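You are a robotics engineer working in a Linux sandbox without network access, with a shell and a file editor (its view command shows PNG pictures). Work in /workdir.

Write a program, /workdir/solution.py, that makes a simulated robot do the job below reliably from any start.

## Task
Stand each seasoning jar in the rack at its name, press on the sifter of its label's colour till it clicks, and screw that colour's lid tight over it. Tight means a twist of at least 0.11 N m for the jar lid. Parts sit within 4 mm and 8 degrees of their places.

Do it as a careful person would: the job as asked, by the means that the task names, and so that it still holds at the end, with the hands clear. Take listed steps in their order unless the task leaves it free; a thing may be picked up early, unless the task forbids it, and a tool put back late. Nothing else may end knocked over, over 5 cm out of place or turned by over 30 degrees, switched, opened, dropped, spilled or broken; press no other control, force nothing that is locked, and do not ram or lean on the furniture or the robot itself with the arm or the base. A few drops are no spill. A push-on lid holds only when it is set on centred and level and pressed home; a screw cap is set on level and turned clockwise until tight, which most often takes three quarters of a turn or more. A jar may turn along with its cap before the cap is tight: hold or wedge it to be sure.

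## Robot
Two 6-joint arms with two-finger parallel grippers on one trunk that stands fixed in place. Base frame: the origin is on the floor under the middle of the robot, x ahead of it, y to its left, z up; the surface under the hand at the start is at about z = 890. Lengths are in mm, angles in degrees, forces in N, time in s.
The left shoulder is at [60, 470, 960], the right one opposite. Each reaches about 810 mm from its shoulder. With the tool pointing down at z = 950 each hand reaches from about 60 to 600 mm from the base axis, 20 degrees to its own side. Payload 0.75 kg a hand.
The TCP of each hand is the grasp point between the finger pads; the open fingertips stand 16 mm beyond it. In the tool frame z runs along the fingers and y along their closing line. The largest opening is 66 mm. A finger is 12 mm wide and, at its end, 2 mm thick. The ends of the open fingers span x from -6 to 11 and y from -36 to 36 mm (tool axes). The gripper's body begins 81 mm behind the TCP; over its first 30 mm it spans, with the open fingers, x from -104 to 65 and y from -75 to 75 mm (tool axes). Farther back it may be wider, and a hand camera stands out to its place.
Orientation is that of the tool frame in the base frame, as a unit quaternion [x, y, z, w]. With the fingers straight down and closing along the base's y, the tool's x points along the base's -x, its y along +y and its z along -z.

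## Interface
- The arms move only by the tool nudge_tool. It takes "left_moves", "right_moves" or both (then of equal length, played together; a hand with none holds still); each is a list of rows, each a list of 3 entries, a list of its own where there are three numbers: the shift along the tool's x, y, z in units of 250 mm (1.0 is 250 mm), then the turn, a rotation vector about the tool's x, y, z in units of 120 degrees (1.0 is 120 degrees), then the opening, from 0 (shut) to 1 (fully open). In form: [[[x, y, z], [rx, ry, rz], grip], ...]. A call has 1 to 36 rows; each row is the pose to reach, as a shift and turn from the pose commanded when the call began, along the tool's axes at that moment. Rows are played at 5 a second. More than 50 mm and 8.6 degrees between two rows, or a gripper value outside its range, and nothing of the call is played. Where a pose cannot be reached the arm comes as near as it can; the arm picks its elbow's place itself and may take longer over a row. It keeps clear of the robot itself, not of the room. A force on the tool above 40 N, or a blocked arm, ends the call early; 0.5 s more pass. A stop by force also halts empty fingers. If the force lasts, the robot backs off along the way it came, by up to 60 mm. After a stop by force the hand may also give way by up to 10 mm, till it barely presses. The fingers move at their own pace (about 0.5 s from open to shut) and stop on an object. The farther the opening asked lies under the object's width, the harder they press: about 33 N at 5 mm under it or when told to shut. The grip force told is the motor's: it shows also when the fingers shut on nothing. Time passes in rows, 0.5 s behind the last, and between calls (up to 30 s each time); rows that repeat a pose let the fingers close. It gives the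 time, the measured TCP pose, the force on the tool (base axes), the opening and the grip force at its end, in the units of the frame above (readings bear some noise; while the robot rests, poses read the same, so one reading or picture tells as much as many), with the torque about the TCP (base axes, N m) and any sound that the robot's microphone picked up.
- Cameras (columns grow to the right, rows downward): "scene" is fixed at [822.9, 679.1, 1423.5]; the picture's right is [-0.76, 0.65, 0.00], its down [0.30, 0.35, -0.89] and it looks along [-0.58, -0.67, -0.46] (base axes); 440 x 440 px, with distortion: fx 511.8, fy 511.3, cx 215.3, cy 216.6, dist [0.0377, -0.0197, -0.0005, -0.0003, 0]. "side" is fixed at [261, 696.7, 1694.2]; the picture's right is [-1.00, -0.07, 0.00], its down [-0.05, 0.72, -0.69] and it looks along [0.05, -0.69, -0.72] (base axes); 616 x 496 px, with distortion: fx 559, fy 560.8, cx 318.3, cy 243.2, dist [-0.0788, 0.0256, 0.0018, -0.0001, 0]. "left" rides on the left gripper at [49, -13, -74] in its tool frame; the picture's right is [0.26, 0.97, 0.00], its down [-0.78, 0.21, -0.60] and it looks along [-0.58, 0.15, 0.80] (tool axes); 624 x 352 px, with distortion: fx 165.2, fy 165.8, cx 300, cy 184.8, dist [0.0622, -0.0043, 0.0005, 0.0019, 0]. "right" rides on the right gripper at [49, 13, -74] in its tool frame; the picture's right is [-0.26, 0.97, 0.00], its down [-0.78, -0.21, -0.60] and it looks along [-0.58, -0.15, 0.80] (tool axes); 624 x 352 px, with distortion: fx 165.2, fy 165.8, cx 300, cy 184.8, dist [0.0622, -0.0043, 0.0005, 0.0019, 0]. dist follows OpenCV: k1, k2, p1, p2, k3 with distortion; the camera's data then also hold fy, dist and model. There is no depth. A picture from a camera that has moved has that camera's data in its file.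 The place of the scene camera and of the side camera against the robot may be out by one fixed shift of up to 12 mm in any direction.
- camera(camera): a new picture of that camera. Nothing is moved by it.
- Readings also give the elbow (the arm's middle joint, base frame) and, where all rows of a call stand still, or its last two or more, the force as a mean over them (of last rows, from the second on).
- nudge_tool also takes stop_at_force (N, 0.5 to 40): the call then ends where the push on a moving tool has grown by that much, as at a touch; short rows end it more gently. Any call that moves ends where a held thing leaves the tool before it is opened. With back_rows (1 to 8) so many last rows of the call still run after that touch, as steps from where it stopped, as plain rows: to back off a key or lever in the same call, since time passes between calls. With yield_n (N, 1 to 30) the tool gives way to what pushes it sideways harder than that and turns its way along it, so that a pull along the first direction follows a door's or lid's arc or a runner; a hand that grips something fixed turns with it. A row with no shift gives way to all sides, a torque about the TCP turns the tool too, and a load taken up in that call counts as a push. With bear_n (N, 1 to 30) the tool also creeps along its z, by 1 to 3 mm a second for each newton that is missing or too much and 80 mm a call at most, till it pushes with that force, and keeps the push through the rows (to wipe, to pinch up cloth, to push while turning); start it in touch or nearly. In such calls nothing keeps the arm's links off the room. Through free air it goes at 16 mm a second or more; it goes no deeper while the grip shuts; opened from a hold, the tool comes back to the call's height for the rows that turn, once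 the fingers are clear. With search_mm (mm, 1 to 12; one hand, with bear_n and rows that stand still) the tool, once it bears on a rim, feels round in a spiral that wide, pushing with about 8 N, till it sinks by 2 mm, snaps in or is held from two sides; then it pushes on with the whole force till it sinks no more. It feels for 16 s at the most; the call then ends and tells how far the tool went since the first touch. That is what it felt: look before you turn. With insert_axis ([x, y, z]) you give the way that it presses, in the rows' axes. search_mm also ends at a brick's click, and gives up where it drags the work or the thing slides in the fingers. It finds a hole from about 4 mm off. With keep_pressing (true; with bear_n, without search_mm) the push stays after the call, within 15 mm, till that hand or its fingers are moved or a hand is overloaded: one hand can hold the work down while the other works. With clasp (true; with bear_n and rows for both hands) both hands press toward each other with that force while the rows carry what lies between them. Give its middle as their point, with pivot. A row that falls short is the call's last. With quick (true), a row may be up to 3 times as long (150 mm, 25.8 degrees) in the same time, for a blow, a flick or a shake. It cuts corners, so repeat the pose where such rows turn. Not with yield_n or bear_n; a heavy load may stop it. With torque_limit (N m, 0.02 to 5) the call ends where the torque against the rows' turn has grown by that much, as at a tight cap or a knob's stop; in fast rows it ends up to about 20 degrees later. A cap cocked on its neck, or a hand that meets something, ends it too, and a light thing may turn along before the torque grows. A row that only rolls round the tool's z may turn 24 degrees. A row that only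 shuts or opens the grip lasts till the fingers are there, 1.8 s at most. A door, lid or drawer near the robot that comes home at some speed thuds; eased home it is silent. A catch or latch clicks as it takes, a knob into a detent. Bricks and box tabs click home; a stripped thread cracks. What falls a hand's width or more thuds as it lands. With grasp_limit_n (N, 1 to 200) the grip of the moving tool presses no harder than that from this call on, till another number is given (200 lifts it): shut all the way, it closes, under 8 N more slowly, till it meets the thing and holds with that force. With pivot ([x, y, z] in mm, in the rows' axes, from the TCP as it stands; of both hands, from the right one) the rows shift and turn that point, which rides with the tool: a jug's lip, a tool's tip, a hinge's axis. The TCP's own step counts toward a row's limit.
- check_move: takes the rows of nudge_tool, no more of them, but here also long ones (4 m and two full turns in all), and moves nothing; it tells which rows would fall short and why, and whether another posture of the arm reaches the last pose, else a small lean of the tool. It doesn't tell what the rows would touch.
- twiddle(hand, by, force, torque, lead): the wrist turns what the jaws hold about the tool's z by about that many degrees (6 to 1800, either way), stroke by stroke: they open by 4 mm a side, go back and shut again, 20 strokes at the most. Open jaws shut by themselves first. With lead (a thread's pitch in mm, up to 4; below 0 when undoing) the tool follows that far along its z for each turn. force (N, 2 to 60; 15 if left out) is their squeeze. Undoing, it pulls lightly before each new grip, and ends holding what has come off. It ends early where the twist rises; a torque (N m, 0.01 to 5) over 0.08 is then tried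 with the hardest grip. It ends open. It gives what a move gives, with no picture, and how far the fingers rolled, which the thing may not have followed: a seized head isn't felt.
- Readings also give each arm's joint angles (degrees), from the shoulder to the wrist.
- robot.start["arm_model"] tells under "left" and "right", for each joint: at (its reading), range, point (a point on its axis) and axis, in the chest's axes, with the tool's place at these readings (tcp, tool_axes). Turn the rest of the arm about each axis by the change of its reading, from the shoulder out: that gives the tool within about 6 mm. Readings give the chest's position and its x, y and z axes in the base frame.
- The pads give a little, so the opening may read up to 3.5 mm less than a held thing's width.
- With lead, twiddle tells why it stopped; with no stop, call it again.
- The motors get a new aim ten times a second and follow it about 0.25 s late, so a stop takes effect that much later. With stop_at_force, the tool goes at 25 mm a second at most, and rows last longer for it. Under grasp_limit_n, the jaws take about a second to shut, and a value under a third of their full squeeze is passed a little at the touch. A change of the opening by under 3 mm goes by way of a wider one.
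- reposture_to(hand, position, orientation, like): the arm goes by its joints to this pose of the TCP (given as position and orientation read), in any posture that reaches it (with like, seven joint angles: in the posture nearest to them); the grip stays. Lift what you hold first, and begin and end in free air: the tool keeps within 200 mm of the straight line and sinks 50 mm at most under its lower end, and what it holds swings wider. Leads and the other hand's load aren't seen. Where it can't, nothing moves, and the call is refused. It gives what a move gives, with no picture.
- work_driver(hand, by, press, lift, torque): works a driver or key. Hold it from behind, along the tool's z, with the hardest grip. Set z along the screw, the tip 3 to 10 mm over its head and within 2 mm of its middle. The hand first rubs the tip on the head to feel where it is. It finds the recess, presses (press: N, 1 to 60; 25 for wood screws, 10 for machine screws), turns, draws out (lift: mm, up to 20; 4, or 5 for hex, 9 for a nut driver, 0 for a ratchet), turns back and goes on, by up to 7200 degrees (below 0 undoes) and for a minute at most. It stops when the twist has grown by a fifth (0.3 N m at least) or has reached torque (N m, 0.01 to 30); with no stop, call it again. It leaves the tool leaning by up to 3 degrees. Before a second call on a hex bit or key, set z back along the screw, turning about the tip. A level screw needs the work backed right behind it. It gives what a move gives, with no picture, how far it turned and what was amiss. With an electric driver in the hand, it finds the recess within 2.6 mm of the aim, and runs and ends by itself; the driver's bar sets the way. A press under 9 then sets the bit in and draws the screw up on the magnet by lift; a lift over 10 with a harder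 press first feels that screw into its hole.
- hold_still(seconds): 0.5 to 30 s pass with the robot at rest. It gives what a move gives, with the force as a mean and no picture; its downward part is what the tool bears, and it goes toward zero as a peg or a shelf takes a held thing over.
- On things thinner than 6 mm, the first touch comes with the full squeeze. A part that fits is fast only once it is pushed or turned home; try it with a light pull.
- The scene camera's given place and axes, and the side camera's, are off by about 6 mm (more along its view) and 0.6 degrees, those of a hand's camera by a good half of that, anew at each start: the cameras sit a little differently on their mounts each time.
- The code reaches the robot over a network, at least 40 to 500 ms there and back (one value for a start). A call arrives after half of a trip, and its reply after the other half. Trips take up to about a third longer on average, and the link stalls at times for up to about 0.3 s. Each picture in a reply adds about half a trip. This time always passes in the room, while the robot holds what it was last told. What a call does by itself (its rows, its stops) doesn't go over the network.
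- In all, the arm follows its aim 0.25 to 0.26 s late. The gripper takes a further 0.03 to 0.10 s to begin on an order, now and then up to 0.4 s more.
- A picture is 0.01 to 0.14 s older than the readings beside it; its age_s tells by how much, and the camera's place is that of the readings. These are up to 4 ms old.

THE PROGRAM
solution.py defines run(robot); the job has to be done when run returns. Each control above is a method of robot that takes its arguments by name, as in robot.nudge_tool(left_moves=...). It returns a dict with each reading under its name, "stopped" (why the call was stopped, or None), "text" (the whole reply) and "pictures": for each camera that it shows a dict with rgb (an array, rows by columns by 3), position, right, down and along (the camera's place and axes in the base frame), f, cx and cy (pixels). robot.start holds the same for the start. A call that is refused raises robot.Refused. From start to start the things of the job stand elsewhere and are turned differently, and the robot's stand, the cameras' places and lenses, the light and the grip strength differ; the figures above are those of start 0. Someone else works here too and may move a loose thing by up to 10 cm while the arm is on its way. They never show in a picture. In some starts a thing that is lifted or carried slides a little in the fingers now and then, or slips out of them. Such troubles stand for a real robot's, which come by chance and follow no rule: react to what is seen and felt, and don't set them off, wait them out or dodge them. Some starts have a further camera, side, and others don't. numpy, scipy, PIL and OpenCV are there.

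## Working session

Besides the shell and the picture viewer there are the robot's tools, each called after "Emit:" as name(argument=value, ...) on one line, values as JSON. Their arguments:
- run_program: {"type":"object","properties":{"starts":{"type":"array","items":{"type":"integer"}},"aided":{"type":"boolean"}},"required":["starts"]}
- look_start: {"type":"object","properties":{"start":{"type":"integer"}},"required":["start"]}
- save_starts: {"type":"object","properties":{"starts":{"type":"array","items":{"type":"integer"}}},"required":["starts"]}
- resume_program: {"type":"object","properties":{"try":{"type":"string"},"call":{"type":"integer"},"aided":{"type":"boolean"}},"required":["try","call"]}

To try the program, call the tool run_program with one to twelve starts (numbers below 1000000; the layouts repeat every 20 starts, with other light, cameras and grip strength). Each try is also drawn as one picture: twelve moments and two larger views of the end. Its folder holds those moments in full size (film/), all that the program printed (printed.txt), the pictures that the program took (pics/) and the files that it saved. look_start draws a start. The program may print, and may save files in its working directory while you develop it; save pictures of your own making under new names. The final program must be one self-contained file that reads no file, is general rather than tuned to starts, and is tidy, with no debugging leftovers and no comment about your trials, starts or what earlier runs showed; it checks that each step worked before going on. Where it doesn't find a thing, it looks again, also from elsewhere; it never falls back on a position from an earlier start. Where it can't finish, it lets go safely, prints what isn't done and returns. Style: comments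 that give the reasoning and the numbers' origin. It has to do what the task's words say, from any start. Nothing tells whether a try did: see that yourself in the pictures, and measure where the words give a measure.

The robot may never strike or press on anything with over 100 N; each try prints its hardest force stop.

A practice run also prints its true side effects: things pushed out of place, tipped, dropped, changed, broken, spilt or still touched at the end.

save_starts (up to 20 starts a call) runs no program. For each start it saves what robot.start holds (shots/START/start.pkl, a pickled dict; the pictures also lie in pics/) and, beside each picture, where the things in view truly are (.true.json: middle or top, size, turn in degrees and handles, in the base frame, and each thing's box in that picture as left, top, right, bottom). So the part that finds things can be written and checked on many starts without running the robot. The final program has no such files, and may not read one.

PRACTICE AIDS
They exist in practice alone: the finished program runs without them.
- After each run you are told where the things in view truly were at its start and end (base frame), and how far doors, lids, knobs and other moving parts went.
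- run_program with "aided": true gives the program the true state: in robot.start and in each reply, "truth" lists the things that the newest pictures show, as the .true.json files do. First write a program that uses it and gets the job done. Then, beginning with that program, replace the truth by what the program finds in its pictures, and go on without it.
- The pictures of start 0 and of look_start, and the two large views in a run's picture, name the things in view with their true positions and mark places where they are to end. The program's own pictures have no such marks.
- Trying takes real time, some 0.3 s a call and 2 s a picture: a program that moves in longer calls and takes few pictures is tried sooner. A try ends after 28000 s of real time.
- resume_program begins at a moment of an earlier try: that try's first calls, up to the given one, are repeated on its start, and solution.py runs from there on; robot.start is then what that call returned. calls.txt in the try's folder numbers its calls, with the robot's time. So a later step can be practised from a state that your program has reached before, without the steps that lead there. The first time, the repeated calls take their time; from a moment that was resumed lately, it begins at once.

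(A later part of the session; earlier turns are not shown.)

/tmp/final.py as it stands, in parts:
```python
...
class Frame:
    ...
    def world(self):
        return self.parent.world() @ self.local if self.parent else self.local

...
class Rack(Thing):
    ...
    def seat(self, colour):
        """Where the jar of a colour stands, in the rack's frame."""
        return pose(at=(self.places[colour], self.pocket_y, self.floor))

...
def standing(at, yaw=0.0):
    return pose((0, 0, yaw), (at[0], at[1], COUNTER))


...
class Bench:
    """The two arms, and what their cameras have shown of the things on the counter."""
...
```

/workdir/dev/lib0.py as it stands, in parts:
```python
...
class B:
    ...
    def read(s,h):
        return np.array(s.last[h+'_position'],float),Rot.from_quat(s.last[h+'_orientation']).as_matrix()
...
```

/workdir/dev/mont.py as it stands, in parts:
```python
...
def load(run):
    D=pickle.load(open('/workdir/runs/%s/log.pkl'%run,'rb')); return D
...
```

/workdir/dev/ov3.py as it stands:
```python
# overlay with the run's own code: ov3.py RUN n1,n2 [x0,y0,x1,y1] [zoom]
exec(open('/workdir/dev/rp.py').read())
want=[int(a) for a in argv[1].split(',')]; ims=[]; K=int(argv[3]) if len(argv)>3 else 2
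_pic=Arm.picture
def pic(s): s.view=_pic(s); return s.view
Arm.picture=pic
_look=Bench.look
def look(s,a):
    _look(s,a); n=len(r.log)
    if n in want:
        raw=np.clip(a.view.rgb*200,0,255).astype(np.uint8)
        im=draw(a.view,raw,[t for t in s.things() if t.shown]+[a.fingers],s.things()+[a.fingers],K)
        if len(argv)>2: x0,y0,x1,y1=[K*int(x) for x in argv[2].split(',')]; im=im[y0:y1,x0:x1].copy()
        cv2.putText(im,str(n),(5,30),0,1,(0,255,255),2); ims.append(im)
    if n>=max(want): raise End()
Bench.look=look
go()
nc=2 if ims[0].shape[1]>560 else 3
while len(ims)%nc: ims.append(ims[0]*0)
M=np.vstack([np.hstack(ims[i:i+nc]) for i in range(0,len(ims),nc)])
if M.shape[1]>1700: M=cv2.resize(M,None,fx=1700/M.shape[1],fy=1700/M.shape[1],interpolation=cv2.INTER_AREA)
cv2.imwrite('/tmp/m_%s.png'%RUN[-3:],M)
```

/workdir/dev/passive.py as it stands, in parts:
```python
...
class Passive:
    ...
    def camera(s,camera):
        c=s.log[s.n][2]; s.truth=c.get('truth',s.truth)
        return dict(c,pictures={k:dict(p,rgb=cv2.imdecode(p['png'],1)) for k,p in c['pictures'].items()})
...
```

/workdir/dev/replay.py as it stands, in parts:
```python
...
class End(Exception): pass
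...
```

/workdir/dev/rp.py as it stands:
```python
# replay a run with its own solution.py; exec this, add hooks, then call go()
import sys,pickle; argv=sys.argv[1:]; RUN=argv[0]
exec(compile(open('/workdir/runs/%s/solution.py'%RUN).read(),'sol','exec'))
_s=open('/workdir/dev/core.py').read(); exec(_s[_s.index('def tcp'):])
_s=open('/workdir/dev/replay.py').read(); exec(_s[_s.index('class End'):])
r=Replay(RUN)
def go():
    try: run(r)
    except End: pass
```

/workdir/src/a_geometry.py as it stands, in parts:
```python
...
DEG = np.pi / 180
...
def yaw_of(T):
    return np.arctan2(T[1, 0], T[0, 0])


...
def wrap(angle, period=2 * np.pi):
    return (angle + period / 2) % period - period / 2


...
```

```bash
cd /workdir && export OMP_NUM_THREADS=1 OPENBLAS_NUM_THREADS=1 && cat dev/events.py dev/passive.py dev/core.py | head -120; for r in runs/016*; do echo $r; grep -v '^cpu\|^wall' $r/printed.txt | head -12; done
```

```text
# faithful replay -> list of filter events, for the passive player
exec(open('/workdir/dev/rp.py').read())
EV=[]; depth=[0]
key=lambda t: None if t is None else 'rack' if isinstance(t,Rack) else (type(t).__name__,t.colour) if isinstance(t,Thing) else 'tool'
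_take=Arm.take
def take(s,p):
    if r.log: EV.append(('take',s.side,len(r.log)-1 if r.log[-1][0]!='camera' else None,s.opening))
    depth[0]+=1; _take(s,p); depth[0]-=1
Arm.take=take
_look=Bench.look
def look(s,a,*x):
    EV.append(('look',a.side,len(r.log),a.opening)); depth[0]+=1
    try: return _look(s,a,*x)
    finally: depth[0]-=1
Bench.look=look
_put,_loosen=Scene.put,Scene.loosen
def put(s,f,parent,local,doubt):
    if not depth[0] and isinstance(f,Thing): EV.append(('put',key(f),key(parent) if key(parent)!='tool' else [a.side for a in r.arms.values() if a.tool is parent][0],local.copy(),doubt))
    depth[0]+=1; _put(s,f,parent,local,doubt); depth[0]-=1
def loosen(s,f,doubt):
    if not depth[0] and isinstance(f,Thing): EV.append(('loosen',key(f),doubt))
    _loosen(s,f,doubt)
Scene.put,Scene.loosen=put,loosen
_dip=Arm.dip
def dip(s,*a,**k): EV.append(('dip',s.side,key(s.load),len(r.log))); return _dip(s,*a,**k)
Arm.dip=dip
import io,contextlib
with contextlib.redirect_stdout(io.StringIO()): go()
pickle.dump(EV,open('/workdir/runs/%s/events.pkl'%RUN,'wb')); print(RUN,len(EV),len(r.log),len(r.old),r.slips)
import sys; argv=sys.argv[1:]
exec(open('/workdir/dev/core.py').read())
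class Passive:
    def __init__(s,run):
        D=pickle.load(open('/workdir/runs/%s/log.pkl'%run,'rb')); s.start=D['start']; s.log=D['log']; s.ev=pickle.load(open('/workdir/runs/%s/events.pkl'%run,'rb')); s.run=run
        s.job=Job(s); s.arms={a.side:a for a in s.job.arms}; s.truth=s.start.get('truth')
    def camera(s,camera):
        c=s.log[s.n][2]; s.truth=c.get('truth',s.truth)
        return dict(c,pictures={k:dict(p,rgb=cv2.imdecode(p['png'],1)) for k,p in c['pictures'].items()})
    def thing(s,k): return s.job.rack if k=='rack' else s.arms[k].tool if isinstance(k,str) else k and s.job.parts.get((globals()[k[0]],k[1]))
    def true(s,t):
        n={'Jar':{'red':'chilli','yellow':'sesame','green':'seaweed','blue':'sea salt','seasoning':''}[t.colour]+' jar','Lid':'jar lid','Sifter':'jar sifter','Rack':'seasoning rack'}[type(t).__name__]
        c=carry(t.world(),np.array([0,0,t.height/2])); L=[u for u in s.truth or [] if u['name']==n]
        return min(L,key=lambda u:np.linalg.norm(c-u['centre'])) if L else None
    def et(s,t):
        u=s.true(t); return carry(t.world(),np.array([0,0,t.height/2]))-u['centre'] if u else np.full(3,np.nan)
    def play(s):
        sc=s.job.scene
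        for e in s.ev:
            if e[0]=='take' and e[2] is not None: s.arms[e[1]].take(s.log[e[2]][2]); s.arms[e[1]].opening=e[3]
            elif e[0]=='look':
                s.n=e[2]
                if s.n>=len(s.log): return
                s.job.look(s.arms[e[1]])
            elif e[0]=='loosen' and s.thing(e[1]): sc.loosen(s.thing(e[1]),e[2])
            elif e[0]=='put' and s.thing(e[1]):
                t,p,now=s.thing(e[1]),s.thing(e[2]),s.thing(e[1]).world()
                for a in s.arms.values():
                    if a.load is t: a.load=None
                if isinstance(e[2],str) and e[2]!='rack': sc.put(t,p,inv(p.world())@now,e[4]); s.arms[e[2]].load=t
                else: sc.put(t,p,e[3].copy() if p else standing(now[:3,3],yaw_of(now)),e[4])
            yield e
def bias(run):
    P=Passive(run); OUT=[]
    for e in P.play():
        if e[0]=='dip':
            a=P.arms[e[1]]; rad=a.tool.world()[:2,3]-SHOULDER[a.side][:2]; rad/=np.linalg.norm(rad); sg=1 if a.side=='left' else -1
            if e[2][0]!='Jar': d=P.et(a.load)-P.et(P.job.parts[Jar,e[2][1]])
            else:
                u=P.true(P.job.rack) or P.start['truth'][0]; seat=P.job.rack.seat(e[2][1])
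                d=P.et(a.load)-((P.job.rack.world()-standing(u['centre'],u['yaw']*DEG))@seat)[:3,3]
            if np.abs(d).max()<6: OUT.append((e[2][0],d[:2]@rad,sg*(rad[0]*d[1]-rad[1]*d[0]),d[2]))
    for k in('Jar','Sifter','Lid'):
        A=np.array([o[1:4] for o in OUT if o[0]==k])
        if len(A): print(run,'%-6s %2d'%(k,len(A)),A.mean(0),A.std(0))
if __name__=='__main__':
    if len(argv)>1: exec(argv[1])
    bias(argv[0])
import glob,pickle,time,sys
for f in sorted(glob.glob('/workdir/src/[a-w]_*.py')): exec(compile(open(f).read(),f,'exec'))
np.set_printoptions(precision=2,suppress=True,linewidth=200)
NAMES={'chil':'red','sesa':'yellow','seaw':'green','sea ':'blue'}
def world(truth):
    T=[]; n={'jar lid':0,'jar sifter':0}
    for t in truth:
        if t['name']=='seasoning rack': T.append(Rack(list(HUES),standing(t['centre'],t['yaw']*DEG)))
        elif t['name'] in n:
            T.append((Lid if 'lid' in t['name'] else Sifter)(list(HUES)[n[t['name']]],standing(t['centre']))); n[t['name']]+=1
        elif t['name'].endswith(' jar'): T.append(Jar(NAMES[t['name'][:4]],standing(t['centre'],t['yaw']*DEG)))
    return T
def tcp(r,h):
    T=pose(at=r[h+'_position']); T[:3,:3]=Rotation.from_quat(r[h+'_orientation']).as_matrix(); return T
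def draw(view,raw,things,screens,k=2):
    im=cv2.resize(np.ascontiguousarray(raw[...,::-1]),None,fx=k,fy=k,interpolation=cv2.INTER_CUBIC); im=(255*(im/255.)**.8).astype(np.uint8)
    for t in things:
        s=Sight(view,t,screens)
        if not s.share: continue
        d,ok=s.offsets(np.zeros(6))
        for uv,o,e in zip(view.project(s.points),ok,d):
            x,y=np.round((uv+.5)*k-.5).astype(int); im[y:y+2,x:x+2]=(0,255,0) if o and abs(e)<1 else (255,0,255)
    return im
runs/016_start121
runs/016_start122
runs/016_start126
309 press sifter yellow - the yellow sifter does not fit the yellow jar
runs/016_start127
100 rack jar green - it was not found
134 rack jar green - it was not found
168 rack jar green - it was not found
202 rack jar green - it was not found
236 rack jar green - it was not found
270 rack jar green - it was not found
304 rack jar green - it was not found
Not done: the green jar is not in the rack; any later step on it is left out.
592 screw lid red - the red lid does not reach the thread
runs/016_start128
survey - the rack was not found
survey - the rack was not found
survey - the rack was not found
survey - the rack was not found
survey - the rack was not found
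survey - the rack was not found
survey - the rack was not found
Not done: nothing was moved, since the rack was not found.
runs/016_start129
40 rack jar blue - the blue jar has been moved
66 rack jar blue - the blue jar left the fingers
runs/016_start130
70 rack jar green - the green jar has been moved
329 press sifter red - the red sifter does not click
runs/016_start131
191 rack jar red - the red jar jams in its pocket
231 rack jar red - the red jar jams in its pocket
runs/016_start132
40 rack jar blue - the blue jar is not where it was thought to be
runs/016_start133
177 rack jar red - the red jar jams in its pocket
runs/016_start134
125 rack jar blue - the blue jar does not fit the seasoning rack
144 rack jar blue - the seasoning rack is not where it was thought to be
378 rack jar red - the red jar jams in its pocket
runs/016_start135
```

```bash
cd /workdir && cat > dev/mv.py <<'E'
# when did things move in truth without being held
import pickle,sys,numpy as np
for run in sys.argv[1:]:
    D=pickle.load(open('/workdir/runs/%s/log.pkl'%run,'rb')); last={}; out=[]
    for i,(n,k,r) in enumerate([('s',0,D['start'])]+D['log']):
        for t in r.get('truth') or []:
            if t['name'] in('jar lid','jar sifter'): continue
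            p=np.array(t['centre'][:3]); l=last.get(t['name'])
            if l is not None and np.linalg.norm(p-l[0])>8 and abs(p[2]-l[0][2])<1: 
                if p[2]<931: out.append('%s @%d-%d %s yaw %s->%s'%(t['name'],l[2],i,(p-l[0]).round(),l[1],t.get('yaw')))
            last[t['name']]=(p,t.get('yaw'),i)
    print(run,out)
E
python3 dev/mv.py $(ls runs | grep '^01[2-6]'); grep -n '' runs/016_start134/trace.txt | sed -n '17,130p' | cut -c1-170
```

```text
012_start100 []
012_start101 []
012_start102 []
012_start103 []
012_start104 []
012_start105 []
013_start120 ['sea salt jar @51-52 [-28.  49.   0.] yaw 31.0->18.0']
013_start121 ['sea salt jar @51-52 [ 28. -40.   0.] yaw 117.0->141.0']
013_start122 ['sea salt jar @40-41 [-9.  7.  0.] yaw -92.0->-94.0', 'sea salt jar @53-54 [-15.  18.   0.] yaw -94.0->-91.0', 'seaweed jar @156-157 [-26.   7.   0.] yaw -163.0->-152.0', 'seaweed jar @165-166 [-12.   3.   0.] yaw -152.0->-145.0', 'sesame jar @237-238 [-12.  -1.   0.] yaw -127.0->-127.0']
013_start123 []
013_start125 []
013_start126 []
17:34 ===== rack_jar blue time 56.7
18:34 plan left lean 40 turn 90 spot None
19:34 -- pick left blue jar 
20:37 look l sR6/3 rJ0/10 yS8/10 bS10/10 bJ7/10 yJ10/1 gJ8/8
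21:37    at (350.6 229.1 890.0 y-5.8 t0.0) e-t [1.6 3.1 0. ] z929.0 y-95.0 t0 pinch [-18.9  17.2 114.7]
22:38 settle 0.5 stretch 325
23:40 look l sR5/1 rJ2/8 rS9/9 yS8/10 bS8/10 bJ7/10 gJ7/6
24:40    at (350.7 229.9 890.0 y-5.9 t0.0) e-t [1.7 3.9 0. ] z929.0 y-95.0 t0 pinch [-0.6 -1.1 68.3]
25:44 settle 0.6 stretch 296
26:45 shut 36.0 32.7
27:47 look l yS8/10 bS9/10 bJ7/10 gJ7/7 | (350.5 231.7 908.4 y-4.9 t1.0) e-t [ 2.7  3.1 -0.6] z948.0 y-95.0 t1
28:47 -- put_in left  seasoning rack  
29:49 look l bJ8/10 yL9/7 bL10/10 rL10/10 gL10/6 | (429.6 -79.8 937.3 y-6.1 t0.7) e-t [2.8 3.6 0.3] z976.0 y-97.0 t1
30:56 settle 1.8 stretch 559
31:57 look l sR9/1 bJ8/10 yL10/6 bL9/10 rL10/10 gL9/8 | (425.6 -81.3 926.0 y-6.7 t0.8) e-t [ 2.3  4.2 -0. ] z965.0 y-97.0 t1
32:58 settle 1.0 stretch 559
33:59 look l sR9/1 bJ8/10 yL10/7 bL9/10 rL10/10 gL8/8 | (426.1 -80.6 925.7 y-7.3 t0.8) e-t [ 2.6  4.6 -0.3] z965.0 y-98.0 t1
34:59 lined True off [ 0.4 -1.   7.7]
35:60 dip 5.2 (427.4 -80.6 922.8 y-7.3 t1.1) e-t [ 2.7  4.5 -0.2] z962.0 y-98.0 t1 F [1.2, -0.1, 2.5]
36:67 settle 3.5 stretch 560
37:68 look l sR9/1 bJ8/10 yL10/6 bL10/10 rL10/10 gL9/8 | (425.0 -81.4 927.1 y-6.6 t0.7) e-t [3.  5.  0.1] z966.0 y-97.0 t1
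38:74 settle 1.0 stretch 560
39:75 look l sR9/1 bJ8/10 yL10/7 bL10/10 rL10/10 gL9/8 | (426.0 -80.0 927.1 y-6.2 t0.5) e-t [3.  5.3 0.1] z966.0 y-97.0 t1
40:75 lined True off [ 0.2 -0.9  9.1]
41:76 dip 6.6 (424.3 -79.6 915.5 y-6.2 t0.9) e-t [2.8 5.2 0.5] z954.0 y-97.0 t1 F [-5.5, 7.1, -1.3]
42:83 settle 1.9 stretch 559
43:84 look l sR9/1 bJ8/10 yL10/7 bL10/10 rL10/10 gL8/8 | (426.4 -79.3 923.8 y-7.0 t0.5) e-t [ 3.1  5.8 -0.2] z963.0 y-98.0 t1
44:85 settle 0.5 stretch 559
45:86 look l sR9/1 bJ8/10 yL10/7 bL10/10 rL10/10 gL9/8 | (426.8 -80.3 924.1 y-6.9 t0.7) e-t [2.5 6.1 0.1] z963.0 y-98.0 t1
46:86 lined True off [ 0.1 -0.6  6.1]
47:87 dip 3.6 (426.2 -78.8 917.0 y-6.6 t0.2) e-t [3.3 6.1 0. ] z956.0 y-97.0 t0 F [-8.2, 11.6, -3.8]
48:88 dip 7.0 (427.1 -80.4 915.6 y-6.6 t0.1) e-t [ 3.1  5.7 -0.4] z955.0 y-97.0 t0 F [1.2, -0.4, 4.8]
49:89 look l sR9/2 bJ8/10 yL10/8 bL9/10 rL10/10 gL8/10 | (427.3 -80.2 915.7 y-6.5 t0.1) e-t [ 3.3  5.8 -0.3] z955.0 y-97.0 t0
50:90 settle 0.9 stretch 559
51:91 look l sR9/1 bJ8/10 yL10/7 bL10/10 rL10/10 gL8/9 | (425.9 -77.4 922.4 y-6.4 t0.1) e-t [2.8 5.7 0.4] z961.0 y-97.0 t0
52:91 lined True off [ 0.3 -0.   4.4]
53:92 dip 1.9 (424.9 -77.3 918.5 y-6.5 t0.2) e-t [ 3.   5.8 -0.5] z958.0 y-97.0 t0 F [-3.6, 5.7, -2.4]
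54:93 dip 8.5 (425.5 -77.3 915.5 y-6.5 t0.2) e-t [3.6 5.7 0.5] z954.0 y-97.0 t0 F [-1.7, 3.2, 0.9]
55:94 look l bJ8/10 yL10/7 bL9/10 rL10/10 gL8/10 | (425.7 -77.5 915.1 y-6.5 t0.2) e-t [3.8 5.5 0.1] z954.0 y-97.0 t0
56:101 settle 1.2 stretch 558
57:102 look l sR10/1 bJ8/10 yL9/7 bL10/10 rL10/10 gL9/7 | (427.0 -79.1 927.2 y-5.5 t1.2) e-t [3.  6.7 0.1] z966.0 y-96.0 t1
58:103 settle 0.4 stretch 558
59:104 look l sR10/1 bJ7/10 yL10/7 bL10/10 rL10/10 gL9/8 | (426.8 -78.4 924.4 y-6.1 t0.7) e-t [3.7 6.1 0.4] z963.0 y-97.0 t1
60:104 lined True off [ 0.2 -0.5  6.4]
61:105 dip 3.9 (427.5 -79.8 924.3 y-6.2 t1.0) e-t [3.3 6.9 0.3] z963.0 y-97.0 t1 F [-2.9, 3.7, 0.7]
62:112 settle 0.9 stretch 562
63:113 look l sR9/1 bJ8/10 yL9/7 bL10/10 rL10/10 gL8/8 | (428.2 -80.5 923.4 y-6.3 t0.3) e-t [3.1 6.7 0.4] z962.0 y-97.0 t0
64:113 lined True off [ 0.2 -0.8  5.4]
65:114 dip 2.9 (428.6 -81.5 921.2 y-6.2 t0.5) e-t [3.4 6.7 0.2] z960.0 y-97.0 t0 F [-6.0, 11.2, -3.8]
66:121 settle 1.1 stretch 556
67:122 look l sR10/1 bJ8/10 yL10/7 bL10/10 rL10/10 gL9/8 | (425.7 -75.7 926.1 y-6.5 t0.7) e-t [3.3 6.7 0.1] z965.0 y-97.0 t1
68:122 lined True off [0.  0.2 8.1]
69:123 dip 5.6 (426.7 -76.9 925.7 y-6.2 t1.0) e-t [4.2 6.6 0.7] z964.0 y-92.0 t1 F [-1.0, 0.5, 1.4]
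70:124 dip 15.7 (427.1 -77.7 917.0 y-6.2 t0.6) e-t [4.  6.7 1. ] z955.0 y-91.0 t1 F [-1.0, 1.9, 3.6]
71:125 look l sR10/1 bJ8/10 yL10/8 bL9/10 rL10/10 gL8/10 | (427.1 -77.9 916.2 y-1.0 t1.2) e-t [3.9 6.9 0.2] z955.0 y-91.0 t1
72:125 !!TROUBLE rack_jar the blue jar does not fit the seasoning rack
73:125 -- put_aside left
74:125 -- set_down left 
75:127 look l rJ0/10 yS9/10 bS9/10 bJ7/10 | (362.5 203.2 903.4 y-6.4 t0.7) e-t [1.1 6.5 0.4] z942.0 y-97.0 t1
76:127 settle 0.6 stretch 329
77:129 look l rJ3/6 yS8/10 bS7/10 bJ8/10 | (362.1 202.9 889.9 y-5.9 t0.2) e-t [ 1.   6.9 -0.1] z929.0 y-97.0 t0
78:129 -- release left   
79:133 look l sR0/4 yS9/10 bS8/10 bJ8/10
80:133 ===== rack_jar blue time 170.5
81:133 plan left lean 40 turn 90 spot None
82:133 -- pick left blue jar 
83:135 look l sR0/3 yS9/10 bS9/10 bJ7/10 gJ7/6
84:135    at (362.1 202.8 890.0 y-6.9 t0.0) e-t [1.1 6.8 0. ] z929.0 y-97.0 t0 pinch [-19.7  16.5 115.2]
85:136 settle 0.8 stretch 346
86:138 look l sR0/1 rJ2/7 yS8/10 bS8/10 bJ8/10
87:138    at (362.1 203.0 890.0 y-6.4 t0.0) e-t [1.1 7.  0. ] z929.0 y-97.0 t0 pinch [-1.8 -1.  70.1]
88:139 settle 0.7 stretch 318
89:140 shut 36.0 33.1
90:142 look l rJ0/10 yS9/10 bS8/10 bJ7/10 | (364.0 205.1 909.0 y-5.5 t0.4) e-t [0.9 6.8 0. ] z948.0 y-96.0 t0
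91:142 -- put_in left  seasoning rack  
92:144 look l sR0/1 bJ7/10 yL8/7 bL10/10 rL10/10 gL9/7 | (427.0 -76.5 936.6 y-5.9 t0.6) e-t [2.9 7.9 0.6] z975.0 y-97.0 t0
93:144 !!TROUBLE rack_jar the seasoning rack is not where it was thought to be
94:144 -- put_aside left
95:144 -- set_down left 
96:146 look l yS7/10 bS9/10 bJ7/10 gJ10/6 | (369.4 262.7 905.7 y-6.5 t0.4) e-t [ 0.3  7.5 -0.3] z945.0 y-97.0 t0
97:146 settle 0.9 stretch 308
98:148 look l rJ7/2 yS7/10 bS8/10 bJ7/10 gJ10/6 | (369.9 263.2 890.2 y-6.5 t0.6) e-t [-0.   7.7  0.2] z929.0 y-97.0 t0
99:148 -- release left   
100:152 look l sR1/3 rJ4/8 yS8/10 bS9/10 bJ8/10 gJ9/8
101:152 ===== rack_jar blue time 197.8
102:152 -- look_at  
103:154 look l sR8/8 rJ1/3 rS10/10 gS10/10 gL10/10
104:154 plan left lean 25 turn 0 spot (298.0 -18.2 890.0 y-66.3 t0.0)
105:154 -- pick left blue jar 
106:156 look l sR9/2 rJ0/5 bJ7/10 yJ8/10 gJ6/9
107:156    at (370.3 262.6 890.0 y-7.0 t0.0) e-t [0.3 7.6 0. ] z929.0 y-97.0 t0 pinch [-22.6 -13.9 110.7]
108:157 settle 0.8 stretch 410
109:159 look l rJ7/3 bJ9/10 yJ8/10 gJ8/7
110:159    at (369.8 262.5 890.0 y-6.7 t0.0) e-t [-0.2  7.5  0. ] z929.0 y-97.0 t0 pinch [ 0.7  1.2 71.1]
111:160 settle 0.8 stretch 385
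112:161 shut 35.4 33.1
113:163 look l rJ6/6 bJ8/10 yJ8/10 gJ6/2 | (367.1 265.0 906.2 y-6.6 t0.5) e-t [0.3 6.7 0.2] z945.0 y-97.0 t1
114:163 -- set_down left 
115:165 look l sR7/5 rS9/6 gS10/10 yS10/3 bS9/10 bJ8/10 gL10/1 | (299.2 -19.1 907.1 y-66.8 t0.2) e-t [ 2.3  6.  -0.9] z947.0 y-157.0 t0
116:166 settle 0.5 stretch 515
117:168 look l sR6/5 rS10/6 gS10/10 yS10/3 bS9/10 bJ8/10 | (297.8 -19.8 889.3 y-66.2 t0.5) e-t [ 2.   5.5 -0.7] z929.0 y-156.0 t0
118:168 -- release left   
119:172 look l sR7/7 rS9/6 gS9/10 yS10/4 bS9/10 bJ9/10 yL10/3
120:172 plan right lean 25 turn 0 spot None
121:172 -- pick right blue jar 
122:175 look r sR9/6 rS10/3 yS10/10 bS10/5 bJ9/10
123:175    at (298.6 -19.5 890.0 y-65.8 t0.0) e-t [2.6 5.5 0. ] z929.0 y-156.0 t0 pinch [ 23.1  -6.7 111.4]
124:176 settle 0.4 stretch 503
125:178 look r sR9/4 yS10/8 bJ9/10
126:178    at (298.7 -19.7 890.0 y-65.9 t0.0) e-t [2.7 5.3 0. ] z929.0 y-156.0 t0 pinch [-1.6  2.3 69.2]
127:181 settle 0.6 stretch 484
128:182 shut 35.5 32.6
129:184 look r sR8/4 yS10/2 bJ9/10 | (298.0 -21.9 904.0 y-65.9 t0.7) e-t [3.3 5.5 1. ] z942.0 y-156.0 t1
130:184 -- put_in right  seasoning rack  Traceback (most recent call last):
  File "/workdir/dev/mv.py", line 4, in <module>
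    D=pickle.load(open('/workdir/runs/%s/log.pkl'%run,'rb')); last={}; out=[]
                  ~~~~^^^^^^^^^^^^^^^^^^^^^^^^^^^^^^^^^^^^^
FileNotFoundError: [Errno 2] No such file or directory: '/workdir/runs/014_start120/log.pkl'
```

```bash
cd /workdir && python3 dev/mv.py $(ls runs | grep '^01[56]') | cut -c1-420
```

```text
Traceback (most recent call last):
  File "/workdir/dev/mv.py", line 4, in <module>
    D=pickle.load(open('/workdir/runs/%s/log.pkl'%run,'rb')); last={}; out=[]
                  ~~~~^^^^^^^^^^^^^^^^^^^^^^^^^^^^^^^^^^^^^
FileNotFoundError: [Errno 2] No such file or directory: '/workdir/runs/015_start120/log.pkl'
```

```bash
cd /workdir && python3 dev/mv.py $(ls runs | grep '^016') | cut -c1-420
```

```text
016_start121 []
016_start122 []
016_start126 []
016_start127 []
016_start128 []
016_start129 ['sea salt jar @37-38 [30. 59.  0.] yaw 8.0->-10.0', 'sea salt jar @39-40 [14. 25.  0.] yaw -11.0->-19.0']
016_start130 ['seaweed jar @67-68 [56. 52.  0.] yaw -131.0->-132.0']
016_start131 []
016_start132 ['sea salt jar @37-38 [-52.  29.   0.] yaw 127.0->120.0']
016_start133 []
016_start134 ['seasoning rack @130-131 [ 38. -58.   0.] yaw -97.0->-97.0']
016_start135 []
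```

```bash
cd /workdir && export OMP_NUM_THREADS=1 OPENBLAS_NUM_THREADS=1 && cat > /tmp/q.py <<'E'
exec(open('/workdir/dev/rp.py').read())
def tru(name):
    for e in r.log[::-1]:
        for t in e[2].get('truth') or []:
            if t['name']==name: return t
_look=Bench.look
def look(s,a):
    _look(s,a); n=len(r.log)
    if s.rack and 20<n<128:
        u=tru('seasoning rack'); T=standing(u['centre'],u['yaw']*DEG); seat=s.rack.seat('blue')
        e=((s.rack.world()-T)@seat)[:3,3]
        j=s.parts.get((Jar,'blue')); v=tru('sea salt jar')
        print(n,a.side,'rack e',e,'yaw',round(wrap(yaw_of(s.rack.world())-u['yaw']*DEG)/DEG,1),'seen %.2f %.2f'%(s.rack.seen,s.rack.shown),'jar true-seat',np.array(v['centre'])-(T@seat)[:3,3],v['yaw'],u['yaw'], 'cam',a.camera.local[:3,3],a.joints.error/DEG)
    if n>128: raise End()
Bench.look=look
go()
E
python3 /tmp/q.py 016_start134; python3 dev/ov3.py 016_start134 49,57,89,94 0,0,624,352 2 >/dev/null
```

```text
22 right rack e [ 2.73  3.53 -0.  ] yaw 0.5 seen 0.96 0.35 jar true-seat [-74.03 310.2   29.  ] -95.0 -97.0 cam [ 47.35  11.44 -76.07] [ 0.91  0.16  0.57 -2.89 -0.56  0.8 ]
24 right rack e [1.04 2.69 0.  ] yaw 0.3 seen 0.96 0.88 jar true-seat [-74.03 310.2   29.  ] -95.0 -97.0 cam [ 47.42  11.37 -76.  ] [ 1.42  0.13  0.08 -3.3   0.27  1.33]
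26 right rack e [0.99 1.44 0.  ] yaw 0.3 seen 0.70 0.42 jar true-seat [-74.03 310.2   29.  ] -95.0 -97.0 cam [ 47.33  11.35 -76.06] [ 1.29 -0.8   0.78 -3.25  0.15  1.2 ]
28 right rack e [1.63 2.11 0.  ] yaw 0.3 seen 0.00 0.00 jar true-seat [-74.03 310.2   29.  ] -95.0 -97.0 cam [ 47.35  11.32 -76.04] [ 1.28 -0.53  0.5  -3.29  0.19  1.18]
30 right rack e [1.4  2.37 0.  ] yaw 0.3 seen 0.00 0.00 jar true-seat [-74.03 310.2   29.  ] -95.0 -97.0 cam [ 47.32  11.32 -76.05] [ 1.28 -0.49  0.31 -3.17  0.24  1.2 ]
32 right rack e [1.34 2.23 0.  ] yaw 0.3 seen 0.90 0.13 jar true-seat [-74.03 310.2   29.  ] -95.0 -97.0 cam [ 47.32  11.34 -76.05] [ 1.25 -0.43  0.26 -3.15  0.25  1.21]
34 right rack e [1.33 2.23 0.  ] yaw 0.3 seen 0.00 0.00 jar true-seat [-74.03 310.2   29.  ] -95.0 -97.0 cam [ 47.32  11.34 -76.06] [ 1.25 -0.43  0.26 -3.15  0.25  1.21]
37 left rack e [ 2.52  1.53 -0.  ] yaw 0.2 seen 0.67 0.36 jar true-seat [-74.03 310.2   29.  ] -95.0 -97.0 cam [ 54.09 -12.11 -82.18] [-1.34 -0.13 -0.03  3.5  -0.24 -1.11]
40 left rack e [ 2.91  2.16 -0.  ] yaw 0.2 seen 0.51 0.18 jar true-seat [-74.03 310.2   29.  ] -95.0 -97.0 cam [ 54.04 -12.13 -82.21] [-1.32 -0.08 -0.02  3.51 -0.28 -1.13]
47 left rack e [ 2.96  2.03 -0.  ] yaw 0.2 seen 0.00 0.00 jar true-seat [-75.03 312.2   48.  ] -95.0 -97.0 cam [ 54.04 -12.12 -82.21] [-1.31 -0.08 -0.02  3.51 -0.29 -1.12]
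49 left rack e [ 2.61  3.81 -0.  ] yaw 0.3 seen 0.96 0.13 jar true-seat [ 3.97  1.2  76.  ] -97.0 -97.0 cam [ 53.99 -12.09 -82.24] [-1.09 -0.2   0.39  3.57 -0.38 -1.05]
57 left rack e [ 2.61  4.25 -0.  ] yaw 0.4 seen 0.97 0.18 jar true-seat [-0.03 -0.8  65.  ] -97.0 -97.0 cam [ 53.97 -12.09 -82.25] [-1.05 -0.26  0.46  3.55 -0.36 -1.04]
59 left rack e [ 2.69  4.58 -0.  ] yaw 0.4 seen 0.99 0.18 jar true-seat [-0.03 -0.8  65.  ] -98.0 -97.0 cam [ 53.97 -12.09 -82.26] [-1.02 -0.31  0.49  3.53 -0.35 -1.05]
68 left rack e [ 2.75  4.86 -0.  ] yaw 0.4 seen 0.94 0.17 jar true-seat [-1.03 -1.8  66.  ] -97.0 -97.0 cam [ 53.96 -12.09 -82.26] [-0.99 -0.33  0.5   3.53 -0.35 -1.05]
75 left rack e [ 2.82  5.09 -0.  ] yaw 0.5 seen 0.96 0.18 jar true-seat [-0.03 -0.8  66.  ] -97.0 -97.0 cam [ 53.96 -12.09 -82.26] [-0.97 -0.37  0.52  3.52 -0.35 -1.05]
84 left rack e [ 2.92  5.3  -0.  ] yaw 0.5 seen 0.99 0.19 jar true-seat [-0.03 -0.8  63.  ] -98.0 -97.0 cam [ 53.96 -12.09 -82.26] [-0.95 -0.38  0.53  3.52 -0.34 -1.05]
86 left rack e [ 3.02  5.5  -0.  ] yaw 0.5 seen 0.97 0.18 jar true-seat [ 0.97 -1.8  63.  ] -98.0 -97.0 cam [ 53.96 -12.08 -82.26] [-0.93 -0.39  0.54  3.52 -0.33 -1.04]
89 left rack e [ 3.11  5.66 -0.  ] yaw 0.5 seen 0.95 0.20 jar true-seat [ 0.97 -1.8  55.  ] -97.0 -97.0 cam [ 53.96 -12.08 -82.26] [-0.91 -0.4   0.53  3.51 -0.33 -1.05]
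91 left rack e [ 3.21  5.83 -0.  ] yaw 0.5 seen 0.99 0.19 jar true-seat [-0.03  1.2  61.  ] -97.0 -97.0 cam [ 53.96 -12.08 -82.26] [-0.89 -0.4   0.54  3.51 -0.33 -1.05]
94 left rack e [ 3.45  5.99 -0.  ] yaw 0.6 seen 1.00 0.15 jar true-seat [-1.03  1.2  54.  ] -97.0 -97.0 cam [ 53.96 -12.08 -82.26] [-0.88 -0.39  0.53  3.51 -0.34 -1.04]
102 left rack e [ 3.55  6.15 -0.  ] yaw 0.6 seen 1.00 0.18 jar true-seat [ 0.97 -0.8  66.  ] -96.0 -97.0 cam [ 53.96 -12.07 -82.26] [-0.86 -0.42  0.52  3.51 -0.34 -1.05]
104 left rack e [ 3.63  6.29 -0.  ] yaw 0.6 seen 1.00 0.19 jar true-seat [-0.03  0.2  63.  ] -97.0 -97.0 cam [ 53.96 -12.07 -82.26] [-0.85 -0.42  0.52  3.51 -0.35 -1.04]
113 left rack e [ 3.72  6.41 -0.  ] yaw 0.6 seen 0.93 0.18 jar true-seat [ 1.97 -2.8  62.  ] -97.0 -97.0 cam [ 53.96 -12.07 -82.26] [-0.83 -0.42  0.51  3.51 -0.34 -1.04]
122 left rack e [ 3.82  6.53 -0.  ] yaw 0.6 seen 1.00 0.19 jar true-seat [-1.03  2.2  65.  ] -97.0 -97.0 cam [ 53.97 -12.07 -82.26] [-0.82 -0.42  0.5   3.51 -0.35 -1.04]
125 left rack e [ 3.98  6.66 -0.  ] yaw 0.6 seen 1.00 0.18 jar true-seat [-0.03  0.2  55.  ] -91.0 -97.0 cam [ 53.97 -12.06 -82.26] [-0.8  -0.41  0.49  3.51 -0.35 -1.04]
125 rack jar blue - the blue jar does not fit the seasoning rack
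127 left rack e [ 3.97  6.6  -0.  ] yaw 0.6 seen 0.48 0.00 jar true-seat [-62.03 281.2   42.  ] -97.0 -97.0 cam [ 53.99 -12.05 -82.24] [-0.79 -0.38  0.46  3.49 -0.34 -1.03]
cpu 11
```

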